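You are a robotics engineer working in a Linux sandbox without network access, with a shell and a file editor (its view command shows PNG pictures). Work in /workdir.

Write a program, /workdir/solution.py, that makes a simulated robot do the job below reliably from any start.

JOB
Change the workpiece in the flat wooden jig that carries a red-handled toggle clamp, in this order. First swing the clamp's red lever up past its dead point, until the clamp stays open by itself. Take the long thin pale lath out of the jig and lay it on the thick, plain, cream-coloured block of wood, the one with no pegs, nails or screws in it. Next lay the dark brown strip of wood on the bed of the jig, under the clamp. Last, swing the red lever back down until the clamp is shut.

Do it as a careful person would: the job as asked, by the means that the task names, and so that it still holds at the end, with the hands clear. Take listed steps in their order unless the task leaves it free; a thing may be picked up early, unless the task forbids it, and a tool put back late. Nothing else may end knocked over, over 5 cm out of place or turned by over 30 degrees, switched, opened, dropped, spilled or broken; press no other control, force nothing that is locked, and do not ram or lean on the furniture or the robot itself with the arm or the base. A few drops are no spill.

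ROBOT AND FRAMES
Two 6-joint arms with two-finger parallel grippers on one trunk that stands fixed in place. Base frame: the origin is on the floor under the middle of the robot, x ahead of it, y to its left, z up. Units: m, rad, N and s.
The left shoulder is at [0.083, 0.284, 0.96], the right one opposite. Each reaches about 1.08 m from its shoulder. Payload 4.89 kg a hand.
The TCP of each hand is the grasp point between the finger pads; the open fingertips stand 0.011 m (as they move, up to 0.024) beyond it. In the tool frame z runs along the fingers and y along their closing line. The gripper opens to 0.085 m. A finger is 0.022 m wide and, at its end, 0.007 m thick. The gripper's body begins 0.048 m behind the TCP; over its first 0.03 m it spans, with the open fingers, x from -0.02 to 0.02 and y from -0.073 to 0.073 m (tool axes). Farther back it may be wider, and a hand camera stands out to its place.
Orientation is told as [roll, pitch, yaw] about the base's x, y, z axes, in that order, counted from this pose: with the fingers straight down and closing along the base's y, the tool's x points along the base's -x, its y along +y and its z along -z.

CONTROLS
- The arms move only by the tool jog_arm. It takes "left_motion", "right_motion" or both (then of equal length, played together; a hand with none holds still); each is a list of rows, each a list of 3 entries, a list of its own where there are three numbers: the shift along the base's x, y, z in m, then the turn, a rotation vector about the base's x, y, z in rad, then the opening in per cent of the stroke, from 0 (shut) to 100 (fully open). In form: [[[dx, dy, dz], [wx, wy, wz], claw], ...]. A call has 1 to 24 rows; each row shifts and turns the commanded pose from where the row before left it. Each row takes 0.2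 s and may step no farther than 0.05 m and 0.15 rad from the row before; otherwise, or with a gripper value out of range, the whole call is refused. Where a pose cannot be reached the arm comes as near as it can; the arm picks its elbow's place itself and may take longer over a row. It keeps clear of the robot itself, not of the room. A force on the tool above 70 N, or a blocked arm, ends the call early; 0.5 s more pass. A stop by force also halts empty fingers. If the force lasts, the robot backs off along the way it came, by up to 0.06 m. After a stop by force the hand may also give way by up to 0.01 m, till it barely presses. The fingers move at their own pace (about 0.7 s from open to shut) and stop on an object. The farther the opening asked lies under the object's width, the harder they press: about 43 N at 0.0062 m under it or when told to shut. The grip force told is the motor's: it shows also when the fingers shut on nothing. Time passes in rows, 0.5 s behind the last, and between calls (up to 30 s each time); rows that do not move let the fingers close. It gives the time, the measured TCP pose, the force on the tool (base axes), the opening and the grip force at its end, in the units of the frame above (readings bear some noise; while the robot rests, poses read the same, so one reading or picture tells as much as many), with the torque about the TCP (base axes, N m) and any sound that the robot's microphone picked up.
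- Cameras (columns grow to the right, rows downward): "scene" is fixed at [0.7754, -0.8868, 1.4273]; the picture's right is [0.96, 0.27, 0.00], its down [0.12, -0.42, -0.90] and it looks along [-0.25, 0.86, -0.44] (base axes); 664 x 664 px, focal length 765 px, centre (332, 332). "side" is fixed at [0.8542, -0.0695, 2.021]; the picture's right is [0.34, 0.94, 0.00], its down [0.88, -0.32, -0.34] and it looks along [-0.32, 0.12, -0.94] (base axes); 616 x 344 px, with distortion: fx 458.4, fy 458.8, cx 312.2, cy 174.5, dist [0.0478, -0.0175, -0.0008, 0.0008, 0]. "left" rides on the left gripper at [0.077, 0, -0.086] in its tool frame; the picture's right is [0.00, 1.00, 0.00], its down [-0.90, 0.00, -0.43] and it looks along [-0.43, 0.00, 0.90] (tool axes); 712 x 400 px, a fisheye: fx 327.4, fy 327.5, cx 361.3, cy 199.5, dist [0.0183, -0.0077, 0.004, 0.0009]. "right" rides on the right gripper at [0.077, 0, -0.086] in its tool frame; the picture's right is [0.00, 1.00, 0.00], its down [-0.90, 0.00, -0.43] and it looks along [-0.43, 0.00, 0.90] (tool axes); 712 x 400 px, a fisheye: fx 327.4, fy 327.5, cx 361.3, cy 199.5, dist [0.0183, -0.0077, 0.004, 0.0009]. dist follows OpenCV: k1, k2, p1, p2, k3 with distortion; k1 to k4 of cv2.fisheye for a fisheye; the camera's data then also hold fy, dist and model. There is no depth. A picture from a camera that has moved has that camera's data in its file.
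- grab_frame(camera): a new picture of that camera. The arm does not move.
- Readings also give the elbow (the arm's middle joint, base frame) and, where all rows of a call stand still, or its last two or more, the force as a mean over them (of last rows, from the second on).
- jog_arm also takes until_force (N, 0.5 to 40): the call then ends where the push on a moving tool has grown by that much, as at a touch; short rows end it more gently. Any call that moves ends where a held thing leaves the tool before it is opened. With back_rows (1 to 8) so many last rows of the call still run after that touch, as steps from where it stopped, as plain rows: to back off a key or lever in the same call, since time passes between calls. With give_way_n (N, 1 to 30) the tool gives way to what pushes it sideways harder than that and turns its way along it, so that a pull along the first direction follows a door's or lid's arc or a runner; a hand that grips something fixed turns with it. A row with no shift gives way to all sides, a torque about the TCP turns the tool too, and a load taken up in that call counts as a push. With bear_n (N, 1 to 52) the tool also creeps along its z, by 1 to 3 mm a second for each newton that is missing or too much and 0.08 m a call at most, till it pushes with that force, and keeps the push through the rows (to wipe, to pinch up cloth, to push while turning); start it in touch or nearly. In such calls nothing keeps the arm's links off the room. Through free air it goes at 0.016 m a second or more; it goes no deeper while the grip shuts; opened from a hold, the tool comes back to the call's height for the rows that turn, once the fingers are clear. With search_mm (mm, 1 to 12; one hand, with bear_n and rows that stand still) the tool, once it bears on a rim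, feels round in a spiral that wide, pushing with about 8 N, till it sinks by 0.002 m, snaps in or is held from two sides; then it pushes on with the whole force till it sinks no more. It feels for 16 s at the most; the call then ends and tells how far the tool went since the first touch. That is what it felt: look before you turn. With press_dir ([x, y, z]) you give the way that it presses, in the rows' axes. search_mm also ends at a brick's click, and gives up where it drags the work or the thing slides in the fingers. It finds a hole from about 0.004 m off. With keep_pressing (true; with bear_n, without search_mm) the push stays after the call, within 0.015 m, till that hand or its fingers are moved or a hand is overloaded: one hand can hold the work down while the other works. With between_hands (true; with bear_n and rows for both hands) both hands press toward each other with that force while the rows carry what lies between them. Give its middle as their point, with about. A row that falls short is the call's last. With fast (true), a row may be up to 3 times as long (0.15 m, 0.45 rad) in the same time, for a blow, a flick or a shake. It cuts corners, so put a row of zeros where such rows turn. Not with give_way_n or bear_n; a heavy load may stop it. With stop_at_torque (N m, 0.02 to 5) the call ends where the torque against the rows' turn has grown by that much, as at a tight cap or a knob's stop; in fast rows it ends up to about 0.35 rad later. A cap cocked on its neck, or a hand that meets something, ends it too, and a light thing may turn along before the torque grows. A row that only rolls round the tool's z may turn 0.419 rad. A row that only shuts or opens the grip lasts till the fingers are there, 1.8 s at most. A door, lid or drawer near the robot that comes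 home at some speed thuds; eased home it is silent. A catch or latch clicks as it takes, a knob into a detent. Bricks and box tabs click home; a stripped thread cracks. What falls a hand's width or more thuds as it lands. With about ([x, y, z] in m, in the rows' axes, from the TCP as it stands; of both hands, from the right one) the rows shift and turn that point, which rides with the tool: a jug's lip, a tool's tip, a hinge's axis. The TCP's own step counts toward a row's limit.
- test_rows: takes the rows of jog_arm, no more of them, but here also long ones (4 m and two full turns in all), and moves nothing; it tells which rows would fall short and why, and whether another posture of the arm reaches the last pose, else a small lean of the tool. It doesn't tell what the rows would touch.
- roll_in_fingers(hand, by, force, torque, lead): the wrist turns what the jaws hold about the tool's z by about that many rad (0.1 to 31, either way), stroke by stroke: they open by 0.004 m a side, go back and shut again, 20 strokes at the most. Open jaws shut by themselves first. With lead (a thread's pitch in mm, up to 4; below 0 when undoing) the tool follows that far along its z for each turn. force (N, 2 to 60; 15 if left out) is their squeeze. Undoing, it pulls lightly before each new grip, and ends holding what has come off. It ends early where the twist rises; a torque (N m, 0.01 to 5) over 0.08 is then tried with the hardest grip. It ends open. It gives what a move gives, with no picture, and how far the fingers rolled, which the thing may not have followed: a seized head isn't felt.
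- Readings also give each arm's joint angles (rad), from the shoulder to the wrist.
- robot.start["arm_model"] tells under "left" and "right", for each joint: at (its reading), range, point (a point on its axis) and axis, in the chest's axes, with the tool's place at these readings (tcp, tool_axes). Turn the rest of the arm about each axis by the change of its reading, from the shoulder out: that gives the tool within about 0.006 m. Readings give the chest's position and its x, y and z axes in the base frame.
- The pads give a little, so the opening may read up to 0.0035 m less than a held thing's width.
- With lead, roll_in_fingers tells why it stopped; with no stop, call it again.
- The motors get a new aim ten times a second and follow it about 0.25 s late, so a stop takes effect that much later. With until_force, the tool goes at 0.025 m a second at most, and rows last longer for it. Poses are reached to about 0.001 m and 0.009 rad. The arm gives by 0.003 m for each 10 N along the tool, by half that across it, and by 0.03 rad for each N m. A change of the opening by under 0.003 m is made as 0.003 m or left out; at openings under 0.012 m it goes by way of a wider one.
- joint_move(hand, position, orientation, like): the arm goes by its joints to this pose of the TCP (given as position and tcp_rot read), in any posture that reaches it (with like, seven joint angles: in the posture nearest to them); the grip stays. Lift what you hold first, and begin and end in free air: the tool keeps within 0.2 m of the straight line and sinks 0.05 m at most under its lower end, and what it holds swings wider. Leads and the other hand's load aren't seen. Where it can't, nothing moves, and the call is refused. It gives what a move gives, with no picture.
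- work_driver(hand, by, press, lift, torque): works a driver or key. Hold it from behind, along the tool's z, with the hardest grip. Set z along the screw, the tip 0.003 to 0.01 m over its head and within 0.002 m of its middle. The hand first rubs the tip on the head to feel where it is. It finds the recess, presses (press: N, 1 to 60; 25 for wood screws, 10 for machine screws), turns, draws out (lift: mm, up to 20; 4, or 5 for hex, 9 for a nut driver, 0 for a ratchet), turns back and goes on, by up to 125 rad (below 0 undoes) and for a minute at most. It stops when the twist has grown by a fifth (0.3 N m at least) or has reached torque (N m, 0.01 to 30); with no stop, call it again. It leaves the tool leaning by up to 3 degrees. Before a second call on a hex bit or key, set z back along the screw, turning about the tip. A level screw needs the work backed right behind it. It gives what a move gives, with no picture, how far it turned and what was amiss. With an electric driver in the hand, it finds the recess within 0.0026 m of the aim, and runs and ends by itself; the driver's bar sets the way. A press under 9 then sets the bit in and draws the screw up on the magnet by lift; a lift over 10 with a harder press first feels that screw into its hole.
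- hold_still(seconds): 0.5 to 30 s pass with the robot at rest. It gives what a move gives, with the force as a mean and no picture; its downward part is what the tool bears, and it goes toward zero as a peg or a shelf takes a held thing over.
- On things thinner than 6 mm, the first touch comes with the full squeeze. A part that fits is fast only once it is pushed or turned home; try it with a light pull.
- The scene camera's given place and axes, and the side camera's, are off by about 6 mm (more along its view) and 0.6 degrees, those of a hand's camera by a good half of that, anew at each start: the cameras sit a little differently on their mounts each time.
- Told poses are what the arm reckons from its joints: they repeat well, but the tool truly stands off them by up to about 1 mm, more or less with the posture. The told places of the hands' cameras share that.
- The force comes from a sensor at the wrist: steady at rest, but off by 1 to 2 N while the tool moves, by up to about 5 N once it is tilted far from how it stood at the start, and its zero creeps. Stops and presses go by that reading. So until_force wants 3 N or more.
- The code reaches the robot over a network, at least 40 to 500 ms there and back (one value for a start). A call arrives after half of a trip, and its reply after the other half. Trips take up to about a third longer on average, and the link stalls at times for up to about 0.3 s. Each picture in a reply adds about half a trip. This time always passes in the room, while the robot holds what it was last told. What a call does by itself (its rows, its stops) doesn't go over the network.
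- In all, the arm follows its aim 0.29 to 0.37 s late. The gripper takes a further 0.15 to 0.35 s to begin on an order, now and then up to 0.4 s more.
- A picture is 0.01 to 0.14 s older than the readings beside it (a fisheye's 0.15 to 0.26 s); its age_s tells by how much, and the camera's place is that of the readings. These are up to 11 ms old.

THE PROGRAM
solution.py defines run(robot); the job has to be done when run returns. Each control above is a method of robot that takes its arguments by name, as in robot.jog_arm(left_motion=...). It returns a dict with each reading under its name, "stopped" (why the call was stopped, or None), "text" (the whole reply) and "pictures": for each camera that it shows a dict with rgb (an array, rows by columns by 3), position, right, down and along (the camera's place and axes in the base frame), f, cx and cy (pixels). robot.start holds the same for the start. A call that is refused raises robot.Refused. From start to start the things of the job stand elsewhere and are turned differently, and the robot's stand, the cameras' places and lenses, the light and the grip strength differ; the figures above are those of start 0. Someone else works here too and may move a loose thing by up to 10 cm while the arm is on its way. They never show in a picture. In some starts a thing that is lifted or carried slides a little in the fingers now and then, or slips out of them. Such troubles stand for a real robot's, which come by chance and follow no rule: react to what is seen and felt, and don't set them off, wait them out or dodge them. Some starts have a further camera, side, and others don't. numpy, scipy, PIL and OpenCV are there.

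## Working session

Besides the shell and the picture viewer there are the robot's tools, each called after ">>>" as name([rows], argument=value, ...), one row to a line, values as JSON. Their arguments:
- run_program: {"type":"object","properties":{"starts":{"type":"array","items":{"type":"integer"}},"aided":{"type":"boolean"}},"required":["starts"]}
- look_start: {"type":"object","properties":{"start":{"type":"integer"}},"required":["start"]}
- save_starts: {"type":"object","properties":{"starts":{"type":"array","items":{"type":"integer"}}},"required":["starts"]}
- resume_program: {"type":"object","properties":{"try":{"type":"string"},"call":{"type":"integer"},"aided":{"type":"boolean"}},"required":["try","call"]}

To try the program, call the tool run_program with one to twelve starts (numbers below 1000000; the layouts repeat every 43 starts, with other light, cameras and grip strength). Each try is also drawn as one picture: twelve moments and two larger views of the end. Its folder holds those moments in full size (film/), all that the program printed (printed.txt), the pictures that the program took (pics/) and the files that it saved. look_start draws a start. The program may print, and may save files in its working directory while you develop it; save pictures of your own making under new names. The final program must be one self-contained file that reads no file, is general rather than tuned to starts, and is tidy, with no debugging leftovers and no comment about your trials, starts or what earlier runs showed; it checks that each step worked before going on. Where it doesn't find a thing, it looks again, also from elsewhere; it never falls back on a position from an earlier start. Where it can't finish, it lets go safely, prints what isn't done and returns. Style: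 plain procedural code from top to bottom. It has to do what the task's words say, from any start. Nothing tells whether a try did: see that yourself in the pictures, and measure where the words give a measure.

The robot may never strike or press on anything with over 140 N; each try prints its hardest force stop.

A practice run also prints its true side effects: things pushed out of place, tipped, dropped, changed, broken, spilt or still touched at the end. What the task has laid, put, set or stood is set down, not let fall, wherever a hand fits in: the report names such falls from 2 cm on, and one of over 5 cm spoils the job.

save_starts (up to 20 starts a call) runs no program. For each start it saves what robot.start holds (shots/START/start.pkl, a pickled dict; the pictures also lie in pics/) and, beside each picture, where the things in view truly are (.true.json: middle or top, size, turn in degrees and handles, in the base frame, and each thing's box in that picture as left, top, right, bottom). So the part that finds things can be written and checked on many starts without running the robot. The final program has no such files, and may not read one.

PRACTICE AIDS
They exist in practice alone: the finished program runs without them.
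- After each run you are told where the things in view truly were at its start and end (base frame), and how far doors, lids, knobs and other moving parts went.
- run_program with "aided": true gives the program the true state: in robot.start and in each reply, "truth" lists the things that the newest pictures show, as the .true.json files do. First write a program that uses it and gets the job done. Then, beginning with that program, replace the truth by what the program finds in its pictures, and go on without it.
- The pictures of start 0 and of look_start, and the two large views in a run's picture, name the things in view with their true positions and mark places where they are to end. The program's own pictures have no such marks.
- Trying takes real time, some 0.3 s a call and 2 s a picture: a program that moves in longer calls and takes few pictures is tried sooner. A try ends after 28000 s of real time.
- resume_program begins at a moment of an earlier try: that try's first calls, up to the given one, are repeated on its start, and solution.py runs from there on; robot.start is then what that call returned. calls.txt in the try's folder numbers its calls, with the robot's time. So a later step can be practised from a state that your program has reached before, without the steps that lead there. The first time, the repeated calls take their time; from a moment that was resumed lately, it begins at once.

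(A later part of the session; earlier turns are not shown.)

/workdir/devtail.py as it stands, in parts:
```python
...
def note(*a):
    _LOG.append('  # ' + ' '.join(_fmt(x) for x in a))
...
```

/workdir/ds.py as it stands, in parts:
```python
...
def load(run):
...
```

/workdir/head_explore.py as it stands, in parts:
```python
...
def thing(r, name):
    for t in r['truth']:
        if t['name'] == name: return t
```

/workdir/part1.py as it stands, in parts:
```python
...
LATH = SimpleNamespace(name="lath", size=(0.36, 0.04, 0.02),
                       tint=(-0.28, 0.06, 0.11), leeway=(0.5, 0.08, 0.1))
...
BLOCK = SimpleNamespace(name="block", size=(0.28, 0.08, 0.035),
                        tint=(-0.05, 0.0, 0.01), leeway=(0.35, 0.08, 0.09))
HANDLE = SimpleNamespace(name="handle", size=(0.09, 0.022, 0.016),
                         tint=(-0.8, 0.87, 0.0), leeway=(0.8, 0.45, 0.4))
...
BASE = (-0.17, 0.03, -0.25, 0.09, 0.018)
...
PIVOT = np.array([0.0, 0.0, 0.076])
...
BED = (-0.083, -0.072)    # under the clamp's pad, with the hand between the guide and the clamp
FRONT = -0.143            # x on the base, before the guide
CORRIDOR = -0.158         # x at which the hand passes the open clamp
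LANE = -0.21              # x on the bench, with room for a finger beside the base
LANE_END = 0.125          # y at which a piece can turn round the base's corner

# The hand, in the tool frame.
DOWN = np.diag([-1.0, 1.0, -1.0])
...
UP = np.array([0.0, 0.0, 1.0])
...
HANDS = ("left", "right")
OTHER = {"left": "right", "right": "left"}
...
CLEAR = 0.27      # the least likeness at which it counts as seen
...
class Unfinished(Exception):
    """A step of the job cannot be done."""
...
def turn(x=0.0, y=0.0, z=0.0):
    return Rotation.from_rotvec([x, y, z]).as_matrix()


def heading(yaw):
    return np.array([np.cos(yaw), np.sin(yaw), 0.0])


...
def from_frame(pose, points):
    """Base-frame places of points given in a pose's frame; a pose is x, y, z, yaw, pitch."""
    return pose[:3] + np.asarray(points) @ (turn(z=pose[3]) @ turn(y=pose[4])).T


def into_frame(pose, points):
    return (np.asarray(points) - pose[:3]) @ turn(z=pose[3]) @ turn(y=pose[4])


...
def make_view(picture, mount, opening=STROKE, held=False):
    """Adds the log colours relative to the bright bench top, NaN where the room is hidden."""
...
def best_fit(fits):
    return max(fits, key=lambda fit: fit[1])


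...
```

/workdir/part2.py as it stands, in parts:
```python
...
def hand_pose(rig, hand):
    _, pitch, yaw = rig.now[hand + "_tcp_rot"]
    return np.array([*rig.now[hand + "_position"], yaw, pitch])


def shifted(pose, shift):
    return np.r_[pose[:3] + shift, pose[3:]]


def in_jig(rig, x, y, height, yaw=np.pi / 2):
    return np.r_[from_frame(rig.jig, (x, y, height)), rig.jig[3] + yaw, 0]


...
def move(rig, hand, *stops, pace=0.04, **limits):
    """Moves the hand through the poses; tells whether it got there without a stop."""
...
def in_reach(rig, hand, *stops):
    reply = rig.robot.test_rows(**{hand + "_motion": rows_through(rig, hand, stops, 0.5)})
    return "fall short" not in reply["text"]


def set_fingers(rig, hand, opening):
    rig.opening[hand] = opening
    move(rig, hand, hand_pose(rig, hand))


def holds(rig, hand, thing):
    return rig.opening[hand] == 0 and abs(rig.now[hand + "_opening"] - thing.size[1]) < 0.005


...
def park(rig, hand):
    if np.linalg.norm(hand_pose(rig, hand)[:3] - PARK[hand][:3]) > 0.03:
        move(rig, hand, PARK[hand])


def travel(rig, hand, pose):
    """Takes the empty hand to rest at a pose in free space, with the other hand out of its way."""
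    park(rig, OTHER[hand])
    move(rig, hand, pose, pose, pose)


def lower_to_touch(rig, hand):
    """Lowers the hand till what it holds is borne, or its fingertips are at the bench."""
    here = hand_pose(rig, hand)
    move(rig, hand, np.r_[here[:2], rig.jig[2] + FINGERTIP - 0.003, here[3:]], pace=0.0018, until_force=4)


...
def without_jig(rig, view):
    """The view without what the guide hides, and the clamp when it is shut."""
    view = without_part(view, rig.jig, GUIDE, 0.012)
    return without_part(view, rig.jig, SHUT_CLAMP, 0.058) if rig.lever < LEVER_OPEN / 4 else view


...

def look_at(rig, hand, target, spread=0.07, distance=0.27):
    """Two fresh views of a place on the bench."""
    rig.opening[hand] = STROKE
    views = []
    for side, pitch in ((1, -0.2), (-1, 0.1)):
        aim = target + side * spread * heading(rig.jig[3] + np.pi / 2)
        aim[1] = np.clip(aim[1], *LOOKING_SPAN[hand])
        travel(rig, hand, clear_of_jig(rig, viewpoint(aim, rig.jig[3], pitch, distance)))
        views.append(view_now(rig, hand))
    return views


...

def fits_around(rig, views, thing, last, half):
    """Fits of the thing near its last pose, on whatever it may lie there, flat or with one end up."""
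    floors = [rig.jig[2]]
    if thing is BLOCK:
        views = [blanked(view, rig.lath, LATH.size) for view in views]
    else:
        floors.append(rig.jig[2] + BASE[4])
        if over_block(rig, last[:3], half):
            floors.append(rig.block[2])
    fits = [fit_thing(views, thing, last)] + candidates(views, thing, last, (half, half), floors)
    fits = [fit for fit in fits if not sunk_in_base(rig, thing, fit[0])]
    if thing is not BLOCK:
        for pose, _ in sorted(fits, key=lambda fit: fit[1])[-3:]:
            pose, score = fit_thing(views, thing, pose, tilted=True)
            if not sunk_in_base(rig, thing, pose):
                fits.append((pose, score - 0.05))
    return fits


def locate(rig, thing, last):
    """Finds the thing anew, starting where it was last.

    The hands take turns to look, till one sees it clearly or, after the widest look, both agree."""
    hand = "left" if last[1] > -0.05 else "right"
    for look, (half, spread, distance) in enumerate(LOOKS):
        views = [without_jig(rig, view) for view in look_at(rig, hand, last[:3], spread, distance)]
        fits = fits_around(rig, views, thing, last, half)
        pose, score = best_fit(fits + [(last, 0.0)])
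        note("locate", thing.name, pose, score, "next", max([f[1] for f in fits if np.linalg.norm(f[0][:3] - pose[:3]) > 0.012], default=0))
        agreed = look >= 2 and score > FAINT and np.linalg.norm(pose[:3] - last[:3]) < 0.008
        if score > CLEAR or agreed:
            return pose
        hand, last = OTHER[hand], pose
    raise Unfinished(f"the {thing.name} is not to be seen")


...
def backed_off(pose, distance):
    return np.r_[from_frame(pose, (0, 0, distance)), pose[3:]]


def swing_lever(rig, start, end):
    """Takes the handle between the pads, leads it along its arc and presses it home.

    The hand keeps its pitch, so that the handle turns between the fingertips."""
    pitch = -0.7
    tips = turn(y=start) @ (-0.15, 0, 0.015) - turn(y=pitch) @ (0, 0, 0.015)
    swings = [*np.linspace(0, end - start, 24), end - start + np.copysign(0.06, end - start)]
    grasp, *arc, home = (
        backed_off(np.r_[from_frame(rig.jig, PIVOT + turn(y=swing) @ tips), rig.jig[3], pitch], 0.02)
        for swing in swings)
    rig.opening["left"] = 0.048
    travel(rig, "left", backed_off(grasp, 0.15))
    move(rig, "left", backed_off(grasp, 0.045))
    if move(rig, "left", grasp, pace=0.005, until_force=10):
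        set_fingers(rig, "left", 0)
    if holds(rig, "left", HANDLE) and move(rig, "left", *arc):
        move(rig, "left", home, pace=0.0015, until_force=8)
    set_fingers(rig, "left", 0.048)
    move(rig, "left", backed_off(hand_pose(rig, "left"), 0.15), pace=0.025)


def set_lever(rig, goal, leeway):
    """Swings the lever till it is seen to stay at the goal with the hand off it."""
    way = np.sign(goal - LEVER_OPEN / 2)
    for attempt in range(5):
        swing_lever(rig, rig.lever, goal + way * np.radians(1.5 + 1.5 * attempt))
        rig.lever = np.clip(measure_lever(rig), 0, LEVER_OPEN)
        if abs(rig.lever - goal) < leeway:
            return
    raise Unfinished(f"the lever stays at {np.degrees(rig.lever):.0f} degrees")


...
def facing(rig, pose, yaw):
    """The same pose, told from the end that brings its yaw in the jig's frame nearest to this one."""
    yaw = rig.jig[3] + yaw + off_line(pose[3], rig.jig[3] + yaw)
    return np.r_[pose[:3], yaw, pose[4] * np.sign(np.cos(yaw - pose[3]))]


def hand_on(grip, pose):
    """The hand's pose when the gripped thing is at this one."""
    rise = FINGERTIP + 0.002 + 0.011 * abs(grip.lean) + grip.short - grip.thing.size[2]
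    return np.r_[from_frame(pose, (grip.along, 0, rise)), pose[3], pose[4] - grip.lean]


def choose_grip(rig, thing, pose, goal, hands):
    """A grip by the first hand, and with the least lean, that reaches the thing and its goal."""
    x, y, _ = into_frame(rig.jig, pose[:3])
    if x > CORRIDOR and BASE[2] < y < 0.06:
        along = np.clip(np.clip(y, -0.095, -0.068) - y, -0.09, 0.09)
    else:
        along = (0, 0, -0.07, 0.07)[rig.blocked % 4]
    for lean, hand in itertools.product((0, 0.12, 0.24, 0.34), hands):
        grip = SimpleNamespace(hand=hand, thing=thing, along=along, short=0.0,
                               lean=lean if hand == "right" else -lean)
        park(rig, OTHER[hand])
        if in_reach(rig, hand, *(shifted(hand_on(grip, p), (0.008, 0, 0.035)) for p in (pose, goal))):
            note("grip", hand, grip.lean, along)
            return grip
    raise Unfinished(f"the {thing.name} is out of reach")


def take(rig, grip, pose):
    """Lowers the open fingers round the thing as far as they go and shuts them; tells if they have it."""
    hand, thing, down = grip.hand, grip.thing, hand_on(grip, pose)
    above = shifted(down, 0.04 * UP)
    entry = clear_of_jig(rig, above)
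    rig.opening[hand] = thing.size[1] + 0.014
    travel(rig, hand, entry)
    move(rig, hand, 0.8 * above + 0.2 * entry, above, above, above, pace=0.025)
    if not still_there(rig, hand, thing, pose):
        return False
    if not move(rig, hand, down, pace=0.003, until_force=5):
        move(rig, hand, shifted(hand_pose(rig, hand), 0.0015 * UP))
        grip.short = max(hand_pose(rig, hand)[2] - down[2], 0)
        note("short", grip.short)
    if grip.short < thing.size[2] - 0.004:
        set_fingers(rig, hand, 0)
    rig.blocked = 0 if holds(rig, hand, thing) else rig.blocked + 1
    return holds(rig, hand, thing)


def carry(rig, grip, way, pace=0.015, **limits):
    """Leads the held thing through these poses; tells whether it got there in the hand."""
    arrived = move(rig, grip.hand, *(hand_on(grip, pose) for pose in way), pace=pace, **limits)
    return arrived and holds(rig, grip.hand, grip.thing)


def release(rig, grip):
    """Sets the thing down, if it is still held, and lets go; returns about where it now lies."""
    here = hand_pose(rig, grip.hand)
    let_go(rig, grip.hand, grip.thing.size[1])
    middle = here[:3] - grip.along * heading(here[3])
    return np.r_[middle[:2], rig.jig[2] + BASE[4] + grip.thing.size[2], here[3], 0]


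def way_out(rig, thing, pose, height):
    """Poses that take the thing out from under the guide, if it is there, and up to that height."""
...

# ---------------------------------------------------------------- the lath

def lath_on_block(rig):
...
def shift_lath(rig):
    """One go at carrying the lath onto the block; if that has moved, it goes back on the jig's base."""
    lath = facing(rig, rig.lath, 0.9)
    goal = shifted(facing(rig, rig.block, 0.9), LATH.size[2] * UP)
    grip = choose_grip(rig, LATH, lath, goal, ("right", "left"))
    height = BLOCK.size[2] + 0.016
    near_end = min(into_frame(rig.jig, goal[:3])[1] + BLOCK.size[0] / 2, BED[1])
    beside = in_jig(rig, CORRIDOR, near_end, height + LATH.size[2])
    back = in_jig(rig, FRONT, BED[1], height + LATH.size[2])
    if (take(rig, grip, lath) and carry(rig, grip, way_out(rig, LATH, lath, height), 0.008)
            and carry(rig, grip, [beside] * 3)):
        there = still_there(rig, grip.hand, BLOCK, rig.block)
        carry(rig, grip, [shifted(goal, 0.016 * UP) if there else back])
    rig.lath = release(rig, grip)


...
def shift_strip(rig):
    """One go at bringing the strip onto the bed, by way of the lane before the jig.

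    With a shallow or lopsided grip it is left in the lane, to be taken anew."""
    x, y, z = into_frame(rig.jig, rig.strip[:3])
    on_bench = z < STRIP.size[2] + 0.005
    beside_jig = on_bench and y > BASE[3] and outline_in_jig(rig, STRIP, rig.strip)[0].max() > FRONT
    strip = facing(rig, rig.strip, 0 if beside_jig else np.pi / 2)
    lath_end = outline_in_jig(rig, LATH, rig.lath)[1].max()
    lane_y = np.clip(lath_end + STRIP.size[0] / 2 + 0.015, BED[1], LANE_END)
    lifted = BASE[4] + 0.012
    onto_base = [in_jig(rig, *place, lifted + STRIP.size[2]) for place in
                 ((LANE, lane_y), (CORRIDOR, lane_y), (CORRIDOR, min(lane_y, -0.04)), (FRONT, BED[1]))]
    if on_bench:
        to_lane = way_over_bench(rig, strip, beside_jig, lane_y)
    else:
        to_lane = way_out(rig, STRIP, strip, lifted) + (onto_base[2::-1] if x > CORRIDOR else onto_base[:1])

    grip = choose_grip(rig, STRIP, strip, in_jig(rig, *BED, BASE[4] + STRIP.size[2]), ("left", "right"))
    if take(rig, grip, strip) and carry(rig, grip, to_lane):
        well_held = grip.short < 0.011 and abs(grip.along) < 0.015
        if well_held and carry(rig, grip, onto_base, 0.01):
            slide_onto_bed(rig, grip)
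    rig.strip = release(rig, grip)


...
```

View /workdir/pics/m.png

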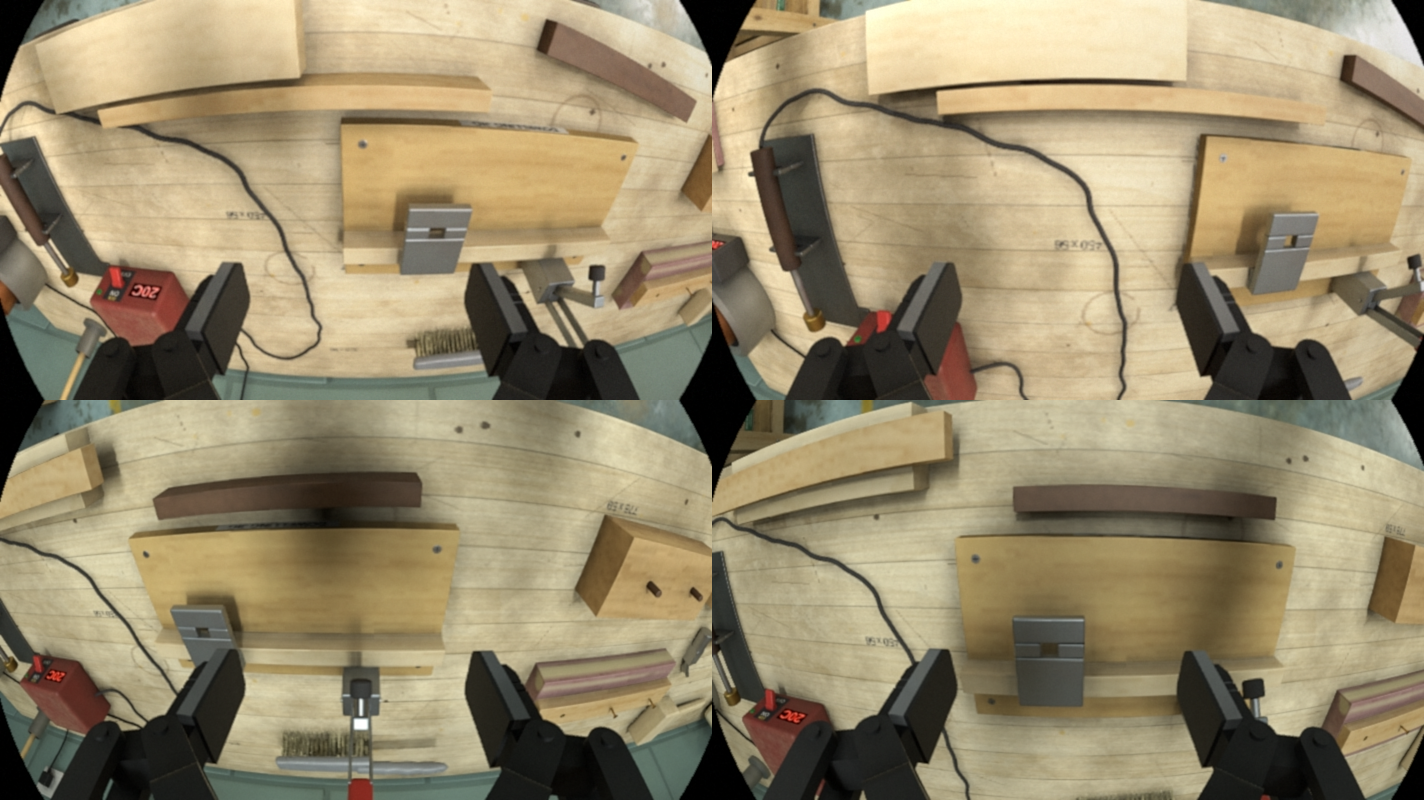

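```bash
cd /workdir && for r in 43 44 46 50 52 57 60 63; do echo -n "$r: "; grep "= toggle\|# lever" runs/017_start$r/log.txt | sed 's/.*None, //; s/  # lever / seen /; s/.*), *//' | tr '\n' ' '; echo; done; sed -n '/^3[2-7] /p;/^14[5-9] /p' runs/017_start43/log.txt | sed 's/ T\[[^]]*\]//' | cut -c1-420
```

```text
43: -0.0) 79.3)  seen 79.500 76.1) 0.2)  seen -0.500 
44: -0.0) 79.8)  seen 78.500 -0.0)  seen -1.000 
46: -0.0) 79.6)  seen 78.500 -0.0)  seen -1.000 
50: -0.0) 79.4)  seen 80.000 0.1)  seen -0.500 
52: -0.0) 79.8)  seen 79.500 -0.0)  seen 0.000 
57: -0.0) 79.2)  seen 78.500 -0.0)  seen -0.500 
60: -0.0) 79.3)  seen 80.000 
63: -0.0) 79.2)  seen 79.500 
32 88.3 l n23 c0  p[0.8435, 0.1989, 1.1025] r[-0.002, -0.667, -0.003] F[-12.5, -2.4, -21.8] o0.0221 g29  
33 90.6 l n11 c0 {'until_force': 8} p[0.8477, 0.1988, 1.1094] r[0.005, -0.682, -0.003] F[2.0, -0.3, -6.2] o0.0221 g28 STOP stopped in row 7 (left hand): the force on the tool changed by as much as was asked; the commanded pose now lies on the row's line, as far along as the tool got ["stopped in row 7 (left hand): the force on the tool changed by as much as was asked; the commanded pose now lies on the row's line, as
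34 93.3 l n1 c56  p[0.8471, 0.1988, 1.1089] r[0.002, -0.682, 0.0] F[-0.4, -1.3, -0.2] o0.0476 g0  
35 95.6 l n6 c56  p[0.7532, 0.1991, 1.2245] r[0.002, -0.684, 0.0] F[-0.3, -0.9, 0.0] o0.0476 g0  
36 99.2 l n13 c100  p[0.7589, 0.3008, 1.2498] r[-0.003, -0.499, -1.206] F[0.5, -1.4, -0.6] o0.0853 g0  
37 grab_frame {'camera': 'left'}
145 361.8 l n23 c0  p[0.7333, 0.1991, 1.0001] r[-0.003, -0.733, -0.003] F[19.6, -3.6, 14.7] o0.0221 g29  
146 364.5 l n13 c0 {'until_force': 8} p[0.728, 0.1993, 0.993] r[0.0, -0.715, -0.003] F[-1.5, -1.4, -0.9] o0.0221 g29 STOP stopped in row 9 (left hand): the force on the tool changed by as much as was asked; the commanded pose now lies on the row's line, as far along as the tool got ["stopped in row 9 (left hand): the force on the tool changed by as much as was asked; the commanded pose now lies on the row's line, as 
147 366.3 l n1 c56  p[0.7287, 0.1991, 0.9937] r[0.0, -0.713, -0.003] F[0.2, -0.5, 0.0] o0.0476 g0  
148 368.6 l n6 c56  p[0.6302, 0.1998, 1.1068] r[0.0, -0.713, -0.003] F[0.3, -0.5, 0.0] o0.0476 g0  
149 372.2 l n13 c100  p[0.759, 0.3001, 1.2502] r[0.005, -0.499, -1.208] F[1.0, -0.6, -0.4] o0.0853 g0  
```

```bash
cd /workdir && cat part1.py part2.py devtail.py > sol_dev.py && cat > t20.py <<'E'
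from ds import *
import sol_dev as m, glob, os
from types import SimpleNamespace as NS
from multiprocessing import Pool
def ev(run):
    P,info=load(run); out=[]; jig=info['jig']; shut=False
    for k,pic in enumerate(P):
        for n in pic.get('notes',[]):
            w=n.split()
            if w[0]=='lever' and w[1]!='None': shut=float(w[1])<20
            if w[0]!='locate' or w[1]=='block' or shut: continue
            name=w[1]; t=pic['truth'][name]; tilt=pic['truth'][name+'_tilt']
            if tilt==90 and sum(o[2]==90 for o in out)>=4: continue
            th=getattr(m,name.upper()); up=NS(**{**vars(th),'size':(th.size[0],th.size[2],th.size[1])})
            rig=NS(jig=jig,lever=1.4,block=pic['truth']['block'],lath=pic['truth']['lath'])
            V=[m.without_jig(rig,m.make_view(q,info['mount'][q['hand']],q['opening'],q['held'])) for q in P[k-1:k+1]]
            last=t+[0.015,0.005,0,0.02,0]
            f=m.best_fit(m.fits_around(rig,V,th,last,0.06)); e=m.best_fit(m.fits_around(rig,V,up,last,0.06))
            out.append((run,name,tilt,f[1],e[1],np.round(m.into_frame(jig,e[0][:3]),3),np.round(m.into_frame(jig,t[:3]),3)))
    return out
runs=[os.path.basename(d) for d in sorted(glob.glob('runs/017_*'))]+['016_start108','016_start88','008_start19','016_start187']
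R=sum(Pool(2).map(ev,runs,1),[])
R.sort(key=lambda r:r[3]-r[4])
for r in R[:26]: print(r[0],r[1],r[2],'flat %.2f edge %.2f'%r[3:5],*r[5:])
print(len(R))
E
time python3 t20.py; grep -h "= toggle" runs/0{07,08,12,16,17}_*/log.txt | sed 's/.*), *//; s/.*None, //' | sort | uniq -c | sort -k2 -n | tr '\n' ' '
```

```text
017_start60 lath 90 flat 0.32 edge 0.50 [-0.203 -0.307  0.04 ] [-0.202 -0.306  0.03 ]
017_start60 lath 90 flat 0.32 edge 0.49 [-0.203 -0.307  0.04 ] [-0.202 -0.306  0.03 ]
017_start60 lath 90 flat 0.33 edge 0.48 [-0.195 -0.307  0.04 ] [-0.193 -0.305  0.03 ]
017_start60 lath 90 flat 0.33 edge 0.48 [-0.196 -0.307  0.04 ] [-0.194 -0.305  0.03 ]
017_start63 strip 90 flat 0.49 edge 0.62 [-0.205 -0.072  0.032] [-0.205 -0.07   0.028]
017_start63 strip 90 flat 0.49 edge 0.59 [-0.205 -0.071  0.032] [-0.204 -0.07   0.028]
017_start63 strip 90 flat 0.51 edge 0.59 [-0.201 -0.072  0.032] [-0.2   -0.07   0.028]
017_start63 strip 90 flat 0.52 edge 0.60 [-0.199 -0.071  0.032] [-0.199 -0.07   0.028]
016_start108 lath 0 flat 0.19 edge 0.24 [-0.199 -0.447  0.075] [-0.253 -0.421  0.055]
008_start19 lath 0 flat 0.27 edge 0.26 [-0.044 -0.08   0.058] [-0.087 -0.059  0.038]
016_start88 lath 0 flat 0.12 edge 0.10 [-0.293 -0.345  0.058] [-0.254 -0.344  0.055]
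017_start57 strip 0 flat 0.35 edge 0.31 [-0.092 -0.073  0.05 ] [-0.083 -0.072  0.039]
017_start44 strip 0 flat 0.37 edge 0.33 [-0.088 -0.073  0.05 ] [-0.083 -0.073  0.04 ]
017_start50 strip 0 flat 0.36 edge 0.32 [-0.093 -0.075  0.05 ] [-0.084 -0.075  0.04 ]
017_start43 strip 0 flat 0.36 edge 0.31 [-0.087 -0.074  0.05 ] [-0.083 -0.07   0.039]
017_start52 strip 38 flat 0.61 edge 0.56 [-0.194 -0.07   0.029] [-0.187 -0.072  0.029]
017_start46 strip 0 flat 0.36 edge 0.31 [-0.095 -0.073  0.05 ] [-0.083 -0.07   0.039]
016_start187 strip 0 flat 0.39 edge 0.34 [-0.092 -0.074  0.05 ] [-0.083 -0.071  0.039]
016_start108 strip 0 flat 0.39 edge 0.33 [-0.093 -0.073  0.05 ] [-0.083 -0.071  0.04 ]
017_start52 strip 0 flat 0.37 edge 0.31 [-0.097 -0.075  0.05 ] [-0.084 -0.073  0.04 ]
016_start88 strip 0 flat 0.37 edge 0.31 [-0.094 -0.073  0.05 ] [-0.083 -0.072  0.04 ]
017_start43 strip 0 flat 0.39 edge 0.33 [-0.116  0.129  0.021] [-0.117  0.124  0.021]
008_start19 strip 0 flat 0.27 edge 0.20 [-0.027 -0.12   0.05 ] [-0.083 -0.068  0.04 ]
008_start19 strip 0 flat 0.27 edge 0.19 [-0.057 -0.069  0.05 ] [-0.083 -0.068  0.04 ]
017_start44 strip 0 flat 0.49 edge 0.40 [-0.223  0.171  0.032] [-0.212  0.17   0.022]
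017_start43 strip 0 flat 0.53 edge 0.43 [-0.151  0.205  0.021] [-0.152  0.199  0.021]
79
      3 0.0)      85 -0.0)       1 0.1)       1 0.2)       1 0.4)       1 0.5)       1 0.8)       1 66.0)       1 76.1)       1 77.0)       1 77.9)       2 79.2)       2 79.3)       1 79.4)       1 79.6)       1 79.7)       5 79.8)      37 80.0) 
real	3m18.858s
user	6m8.081s
sys	0m1.674s
```

```bash
cd /workdir && for f in $(grep -l "= toggle.* \(76.1\|77.0\|77.9\))" runs/0{07,08,12,16,17}_*/log.txt); do echo $f; grep -B12 "= toggle.* \(76.1\|77.0\|77.9\))" $f | sed 's/ T\[[^]]*\]//' | cut -c1-150; done
```

```text
runs/007_start0/log.txt
49 test right right hand would fall short: row 2 (row 2: joint 3 at its end (1 is at the shoulder); short by 0.013
50 test left every row is in reach
  # grip left -0.120 -0.008
51 124.9 l n16 c64  p[0.7364, 0.1313, 1.0618] r[0.007, 0.122, 1.564] F[0.1, 0.0, -0.1] o0.0545 g0  
52 127.3 l n7 c64  p[0.7879, 0.1321, 0.9663] r[-0.002, 0.121, 1.562] F[0.0, 0.1, 0.0] o0.0545 g0  
53 grab_frame {'camera': 'left'}
  # moved? lath 0.655
54 131.7 l n14 c64 {'until_force': 5} p[0.7875, 0.1324, 0.9269] r[-0.012, 0.115, 1.561] F[-3.6, 0.7, 3.0] o0.0545 g0  
55 133.6 l n1 c0  p[0.7881, 0.1318, 0.9276] r[0.002, 0.119, 1.559] F[-0.3, 0.4, 3.9] o0.0399 g42  
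56 137.2 l n13 c0  p[0.7296, 0.1317, 0.9569] r[0.007, 0.121, 1.551] F[0.0, 0.4, -1.4] o0.0399 g42  
57 142.4 l n21 c0  p[0.7201, -0.1451, 0.959] r[0.0, 0.122, 1.576] F[0.4, 0.2, -1.0] o0.0399 g42  
58 grab_frame {'camera': 'left'}
  = toggle clamp lever ([0.866, 0.2, 1.071], None, None, 77.0)
runs/012_start29/log.txt
  # grip left -0.120 -0.008
51 113.8 l n16 c64  p[0.7387, 0.1323, 1.0596] r[-0.002, 0.119, 1.56] F[0.3, 0.3, -0.7] o0.0543 g0  
52 115.9 l n7 c64  p[0.7906, 0.1326, 0.9639] r[-0.002, 0.119, 1.56] F[0.5, 1.2, 0.0] o0.0543 g0  
53 grab_frame {'camera': 'left'}
  # moved? lath 0.688
54 120.0 l n14 c64 {'until_force': 5} p[0.7911, 0.1314, 0.9285] r[-0.005, 0.114, 1.562] F[0.2, 0.6, -0.2] o0.0543 g0 STOP stopped in row 14 (left hand
55 121.0 l n1 c64  p[0.7906, 0.131, 0.9301] r[0.007, 0.119, 1.564] F[0.0, 0.1, -0.8] o0.0543 g0  
  # short 0.006
56 122.8 l n1 c0  p[0.7904, 0.131, 0.9304] r[0.002, 0.119, 1.564] F[0.0, 0.3, -0.8] o0.0399 g40  
57 126.1 l n13 c0  p[0.7337, 0.1323, 0.9631] r[0.0, 0.119, 1.564] F[0.0, 0.5, -2.3] o0.0399 g40  
58 131.1 l n21 c0  p[0.7209, -0.1401, 0.9627] r[0.0, 0.121, 1.564] F[0.0, 1.2, -1.6] o0.0399 g40  
59 grab_frame {'camera': 'left'}
  = toggle clamp lever ([0.868, 0.2, 1.071], None, None, 77.9)
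runs/017_start43/log.txt
54 grab_frame {'camera': 'left'}
  # moved? lath 0.476
55 138.0 l n14 c64 {'until_force': 5} p[0.79, 0.132, 0.9263] r[-0.004, 0.115, 1.571] F[-0.9, -0.6, 2.2] o0.0543 g0  
56 140.3 l n1 c0  p[0.7901, 0.132, 0.9257] r[0.0, 0.119, 1.572] F[0.5, -0.7, -0.1] o0.0400 g29  
57 143.9 l n13 c0  p[0.7329, 0.1309, 0.9586] r[0.0, 0.118, 1.564] F[0.6, -0.4, -1.1] o0.0400 g28  
  # DROP lath [0.7248 -0.0150 0.9586]
58 152.1 l n21 c0  p[0.7248, -0.0145, 0.9882] r[-0.004, 0.124, 1.572] F[0.6, -0.5, 0.1] o0.0000 g21 STOP injected: the held thing left the tool 
59 154.1 l n1 c64  p[0.7252, -0.0147, 0.988] r[0.007, 0.122, 1.569] F[-0.1, -0.9, -0.2] o0.0541 g0  
60 155.7 l n3 c64  p[0.725, -0.0148, 1.0235] r[-0.005, 0.126, 1.567] F[0.2, -0.1, -0.4] o0.0541 g0  
61 157.2 l n2 c64  p[0.7251, -0.0148, 1.0611] r[-0.002, 0.119, 1.567] F[0.5, -0.5, 0.1] o0.0541 g0  
62 161.6 l n16 c100  p[0.7068, 0.0636, 1.0962] r[0.005, -0.194, 0.0] F[-0.1, -0.2, 0.0] o0.0848 g0  
63 grab_frame {'camera': 'left'}
  = toggle clamp lever ([0.864, 0.2, 1.07], None, None, 76.1)
```

```bash
cd /workdir && python3 - <<'E'
def rep(a,b):
    global s
    assert s.count(a)==1,(s.count(a),a)
    s=s.replace(a,b)
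s=open('part2.py').read()
i=s.index('def swing_lever('); j=s.index('def set_lever(')
s=s[:i]+'''def swing_lever(rig, start, end):
    """Takes the handle between the pads and leads it along its arc; it turns between their tips."""
    pitch = -0.7
    tips = turn(y=start) @ (-0.15, 0, 0.015) - turn(y=pitch) @ (0, 0, 0.015)
    places = [from_frame(rig.jig, PIVOT + turn(y=swung) @ tips) for swung in np.linspace(0, end - start, 24)]
    grasp, *arc = (backed_off(np.r_[place, rig.jig[3], pitch], 0.02) for place in places)
    rig.opening["left"] = 0.048
    travel(rig, "left", backed_off(grasp, 0.15))
    move(rig, "left", backed_off(grasp, 0.045))
    if move(rig, "left", grasp, pace=0.005, until_force=10):
        set_fingers(rig, "left", 0)
    if holds(rig, "left", HANDLE):
        move(rig, "left", *arc)
    set_fingers(rig, "left", 0.048)
    move(rig, "left", backed_off(hand_pose(rig, "left"), 0.15), pace=0.025)


'''+s[j:]
rep("goal + way * np.radians(1.5 + 1.5 * attempt))","goal + way * np.radians(2.3 + 1.2 * attempt))")

i=s.index('def choose_grip('); j=s.index('def take(')
s=s[:i]+'''def place_to_grip(rig, pose, lean):
    """How far from its middle to hold a thing: in the jig, between the guide and the open lever;
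    elsewhere in the middle, unless the fingers found no room there."""
    x, y, _ = into_frame(rig.jig, pose[:3])
    if x > CORRIDOR and BASE[2] < y < 0.06:
        return np.clip(np.clip(y, -0.105, -0.068 + 0.12 * min(lean, 0)) - y, -0.09, 0.09)
    return (0, 0, -0.07, 0.07)[rig.blocked % 4]


def choose_grip(rig, thing, pose, goal, hands):
    """A grip by the first hand, and with the least lean, that reaches the thing and its goal."""
    for lean, hand in itertools.product((0, 0.12, 0.2, 0.3), hands):
        lean *= 1 if hand == "right" else -1
        grip = SimpleNamespace(hand=hand, thing=thing, along=place_to_grip(rig, pose, lean),
                               lean=lean, short=0.0)
        park(rig, OTHER[hand])
        if in_reach(rig, hand, *(shifted(hand_on(grip, p), (0.008, 0, 0.035)) for p in (pose, goal))):
            note("grip", hand, grip.lean, grip.along)
            return grip
    raise Unfinished(f"the {thing.name} is out of reach")


'''+s[j:]

rep('''# ---------------------------------------------------------------- the lath
''','''def tip_flat(rig, thing, last):
    """Looks whether the thing has rolled onto its narrow side; if so, stands it on the jig's base
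    and tips it over with a finger. Returns about where it now lies."""
    length, width, height = thing.size
    upright = SimpleNamespace(**dict(vars(thing), size=(length, height, width)))
    views = [without_jig(rig, view) for view in look_at(rig, nearer_hand(last), last[:3])]
    _, flat_score = best_around(rig, views, thing, last, 0.08)
    pose, score = best_around(rig, views, upright, last, 0.08)
    note("on edge?", thing.name, pose, score, flat_score)
    if score < max(flat_score, CLEAR) + 0.04:
        return last
    pose = facing(rig, pose, np.pi / 2)
    stand = in_jig(rig, CORRIDOR, BED[1], BASE[4] + width)
    way = way_out(rig, upright, pose, OVER_BLOCK)
    way += [in_jig(rig, CORRIDOR, y, OVER_BLOCK + width) for y in (into_frame(rig.jig, pose[:3])[1], BED[1])]
    grip = choose_grip(rig, upright, pose, stand, HANDS)
    if take(rig, grip, pose) and carry(rig, grip, way):
        lower_to_touch(rig, grip.hand)
        set_fingers(rig, grip.hand, height + 0.014)
        grip.short = width - 0.012
        pushed = shifted(stand, 0.036 * heading(rig.jig[3]) + 0.005 * UP)
        move(rig, grip.hand, hand_on(grip, stand), hand_on(grip, pushed), pace=0.004, until_force=15)
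    return release(rig, grip)


def end_grip(rig, grip):
    """Releases the thing, and lays it flat again if it was lost on the way and has rolled."""
    lost = not holds(rig, grip.hand, grip.thing)
    pose = release(rig, grip)
    return tip_flat(rig, grip.thing, pose) if lost else pose


# ---------------------------------------------------------------- the lath
''')
rep("rig.lath = release(rig, grip)","rig.lath = end_grip(rig, grip)")
rep("rig.strip = release(rig, grip)","rig.strip = end_grip(rig, grip)")
rep('''    height = BLOCK.size[2] + 0.016
    near_end''','''    near_end''')
rep("in_jig(rig, CORRIDOR, near_end, height + LATH.size[2])","in_jig(rig, CORRIDOR, near_end, OVER_BLOCK + LATH.size[2])")
rep("in_jig(rig, FRONT, BED[1], height + LATH.size[2])","in_jig(rig, FRONT, BED[1], OVER_BLOCK + LATH.size[2])")
rep("way_out(rig, LATH, lath, height)","way_out(rig, LATH, lath, OVER_BLOCK)")
rep("shifted(goal, 0.016 * UP)","shifted(goal, (OVER_BLOCK - BLOCK.size[2]) * UP)")

rep('''def fits_around(rig, views, thing, last, half):
    """Fits of the thing near its last pose, on whatever it may lie there, flat or with one end up."""''','''def best_around(rig, views, thing, last, half):
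    """The best fit of the thing near its last pose, on whatever it may lie there, level or not."""''')
rep('''                fits.append((pose, score - 0.05))
    return fits
''','''                fits.append((pose, score - 0.05))
    return best_fit(fits + [(last, 0.0)])
''')
rep('''        fits = fits_around(rig, views, thing, last, half)
        pose, score = best_fit(fits + [(last, 0.0)])
        note("locate", thing.name, pose, score, "next", max([f[1] for f in fits if np.linalg.norm(f[0][:3] - pose[:3]) > 0.012], default=0))
''','''        pose, score = best_around(rig, views, thing, last, half)
        note("locate", thing.name, pose, score)
''')
rep('''    hand = "left" if last[1] > -0.05 else "right"
''','''    hand = nearer_hand(last)
''')
rep('''def look_at(''','''def nearer_hand(place):
    return "left" if place[1] > -0.05 else "right"


def look_at(''')
open('part2.py','w').write(s)
s=open('part1.py').read()
rep('''LANE_END = 0.125          # y at which a piece can turn round the base's corner
''','''LANE_END = 0.125          # y at which a piece can turn round the base's corner
OVER_BLOCK = 0.05         # height at which its underside clears the block
''')
open('part1.py','w').write(s)
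E
cat part1.py part2.py devtail.py inject.py > solution.py; python3 -c "import solution"
```

```text
(no output)
```

>>> run_program(starts=[60,63,43], aided=true)

```text
start 60: the program ran to its end; ended at 1015 s after 442 calls; force stops 0; side effects: none; picture: runs/018_start60/film.png
truly, at the start (base frame, m): toggle clamp lever middle [0.664, 0.1, 0.97], turned to -0.0 degrees (shut 0.0, open 80.0); pine lath middle [0.69, 0.04, 0.908], turned -90.0 degrees; maple rail middle [0.523, -0.32, 0.897], turned -89.0 degrees; walnut offcut middle [0.535, 0.147, 0.891], turned -99.0 degrees; dowelling jig bed top [0.693, 0.02, 0.898], turned -90.0 degrees; right joint dowel middle [0.636, 0.42, 0.943], slid to 0.0 (shut 0.0, open 0.019); toggle clamp pad middle [0.698, 0.1, 0.931], slid to -0.0 (shut 0.0, open 0.005); toggle clamp arm middle [0.737, 0.1, 0.956], turned to -0.0 degrees (shut 0.0, open 49.0); pegged oak joint middle [0.638, 0.47, 0.907], turned -93.0 degrees; left joint dowel middle [0.641, 0.52, 0.943], slid to 0.0 (shut 0.0, open 0.019)
truly, at the end (base frame, m): toggle clamp lever middle [0.664, 0.1, 0.97], turned to -0.0 degrees (shut 0.0, open 80.0); pine lath middle [0.522, -0.32, 0.925], turned -87.0 degrees; maple rail middle [0.523, -0.32, 0.897], turned -89.0 degrees; walnut offcut middle [0.693, 0.029, 0.909], turned -90.0 degrees; dowelling jig bed top [0.693, 0.02, 0.898], turned -90.0 degrees; right joint dowel middle [0.636, 0.42, 0.943], slid to 0.0 (shut 0.0, open 0.019); left joint dowel middle [0.641, 0.52, 0.943], slid to 0.0 (shut 0.0, open 0.019); pegged oak joint middle [0.638, 0.47, 0.907], turned -93.0 degrees
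truly, parts that move: toggle clamp lever turns from 0 (shut) to 80 (open) degrees: -0 at the start, -0 to 80 on the way, -0 at the end; right joint dowel slides from 0 (shut) to 19 (open) mm: 0 at the start, 0 to 0 on the way, 0 at the end; toggle clamp pad slides from 0 (shut) to 5 (open) mm: -0 at the start, -0 to -0 on the way, -0 at the end; toggle clamp arm turns from 0 (shut) to 49 (open) degrees: -0 at the start, -0 to 49.5 on the way, -0 at the end; left joint dowel slides from 0 (shut) to 19 (open) mm: 0 at the start, 0 to 0 on the way, 0 at the end; joinery bench middle drawer slides from 0 (shut) to 315 (open) mm: 0 at the start, 0 to 0 on the way, 0 at the end; middle cleat screw slides from 0 (shut) to 20 (open) mm: 20 at the start, 20 to 20 on the way, 20 at the end; right cleat screw slides from 0 (shut) to 20 (open) mm: -0 at the start, -0 to -0 on the way, -0 at the end
Done: the lath lies on the block and the strip is clamped.

start 63: the program ran to its end; ended at 350 s after 171 calls; force stops 0; side effects: none; picture: runs/018_start63/film.png
truly, at the start (base frame, m): toggle clamp lever middle [0.714, 0.2, 0.97], turned to -0.0 degrees (shut 0.0, open 80.0); pine lath middle [0.74, 0.14, 0.908], turned -90.0 degrees; maple rail middle [0.573, -0.22, 0.897], turned -89.0 degrees; walnut offcut middle [0.591, 0.276, 0.891], turned 107.0 degrees; dowelling jig bed top [0.743, 0.12, 0.898], turned -90.0 degrees
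truly, at the end (base frame, m): toggle clamp lever middle [0.714, 0.2, 0.97], turned to -0.0 degrees (shut 0.0, open 80.0); pine lath middle [0.573, -0.221, 0.925], turned -89.0 degrees; maple rail middle [0.573, -0.22, 0.897], turned -89.0 degrees; walnut offcut middle [0.745, 0.127, 0.909], turned 90.0 degrees; dowelling jig bed top [0.743, 0.12, 0.898], turned -90.0 degrees; right joint dowel middle [0.686, 0.52, 0.943], slid to 0.0 (shut 0.0, open 0.019); left joint dowel middle [0.691, 0.62, 0.943], slid to 0.0 (shut 0.0, open 0.019)
truly, parts that move: toggle clamp lever turns from 0 (shut) to 80 (open) degrees: -0 at the start, -0 to 80 on the way, -0 at the end; toggle clamp pad slides from 0 (shut) to 5 (open) mm: -0 at the start, -0 to -0 on the way, -0 at the end; toggle clamp arm turns from 0 (shut) to 49 (open) degrees: -0 at the start, -0 to 49.5 on the way, -0 at the end; right joint dowel slides from 0 (shut) to 19 (open) mm: 0 at the start, 0 to 0 on the way, 0 at the end; left joint dowel slides from 0 (shut) to 19 (open) mm: 0 at the start, 0 to 0 on the way, 0 at the end; joinery bench middle drawer slides from 0 (shut) to 315 (open) mm: 0 at the start, 0 to 0 on the way, 0 at the end; branding iron switch turns from 0 (shut) to 50 (open) degrees: -0 at the start, -0 to -0 on the way, -0 at the end; sixth orange spring clamp arm turns from 0 (shut) to 30 (open) degrees: -0 at the start, -0 to -0 on the way, -0 at the end
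Done: the lath lies on the block and the strip is clamped.

start 43: the program ran to its end; ended at 419 s after 178 calls; force stops 0; side effects: none; picture: runs/018_start43/film.png
truly, at the start (base frame, m): toggle clamp lever middle [0.764, 0.2, 0.97], turned to -0.0 degrees (shut 0.0, open 80.0); pine lath middle [0.79, 0.14, 0.908], turned -90.0 degrees; maple rail middle [0.622, -0.277, 0.897], turned -94.0 degrees; walnut offcut middle [0.727, 0.399, 0.891], turned 176.0 degrees; dowelling jig bed top [0.793, 0.12, 0.898], turned -90.0 degrees
truly, at the end (base frame, m): toggle clamp lever middle [0.764, 0.2, 0.97], turned to -0.0 degrees (shut 0.0, open 80.0); pine lath middle [0.625, -0.276, 0.925], turned -94.0 degrees; maple rail middle [0.622, -0.277, 0.897], turned -94.0 degrees; walnut offcut middle [0.795, 0.127, 0.909], turned -90.0 degrees; dowelling jig bed top [0.793, 0.12, 0.898], turned -90.0 degrees
truly, parts that move: toggle clamp lever turns from 0 (shut) to 80 (open) degrees: -0 at the start, -0 to 80 on the way, -0 at the end; toggle clamp pad slides from 0 (shut) to 5 (open) mm: -0 at the start, -0 to -0 on the way, -0 at the end; right joint dowel slides from 0 (shut) to 19 (open) mm: 0 at the start, 0 to 0 on the way, 0 at the end; toggle clamp arm turns from 0 (shut) to 49 (open) degrees: -0 at the start, -0 to 49.5 on the way, -0 at the end; joinery bench middle drawer slides from 0 (shut) to 315 (open) mm: 0 at the start, 0 to 0 on the way, 0 at the end; branding iron switch turns from 0 (shut) to 50 (open) degrees: -0 at the start, -0 to -0 on the way, -0 at the end; left joint dowel slides from 0 (shut) to 19 (open) mm: 0 at the start, 0 to 0 on the way, 0 at the end; sixth orange spring clamp arm turns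 from 0 (shut) to 30 (open) degrees: -0 at the start, -0 to -0 on the way, -0 at the end
Done: the lath lies on the block and the strip is clamped.
```

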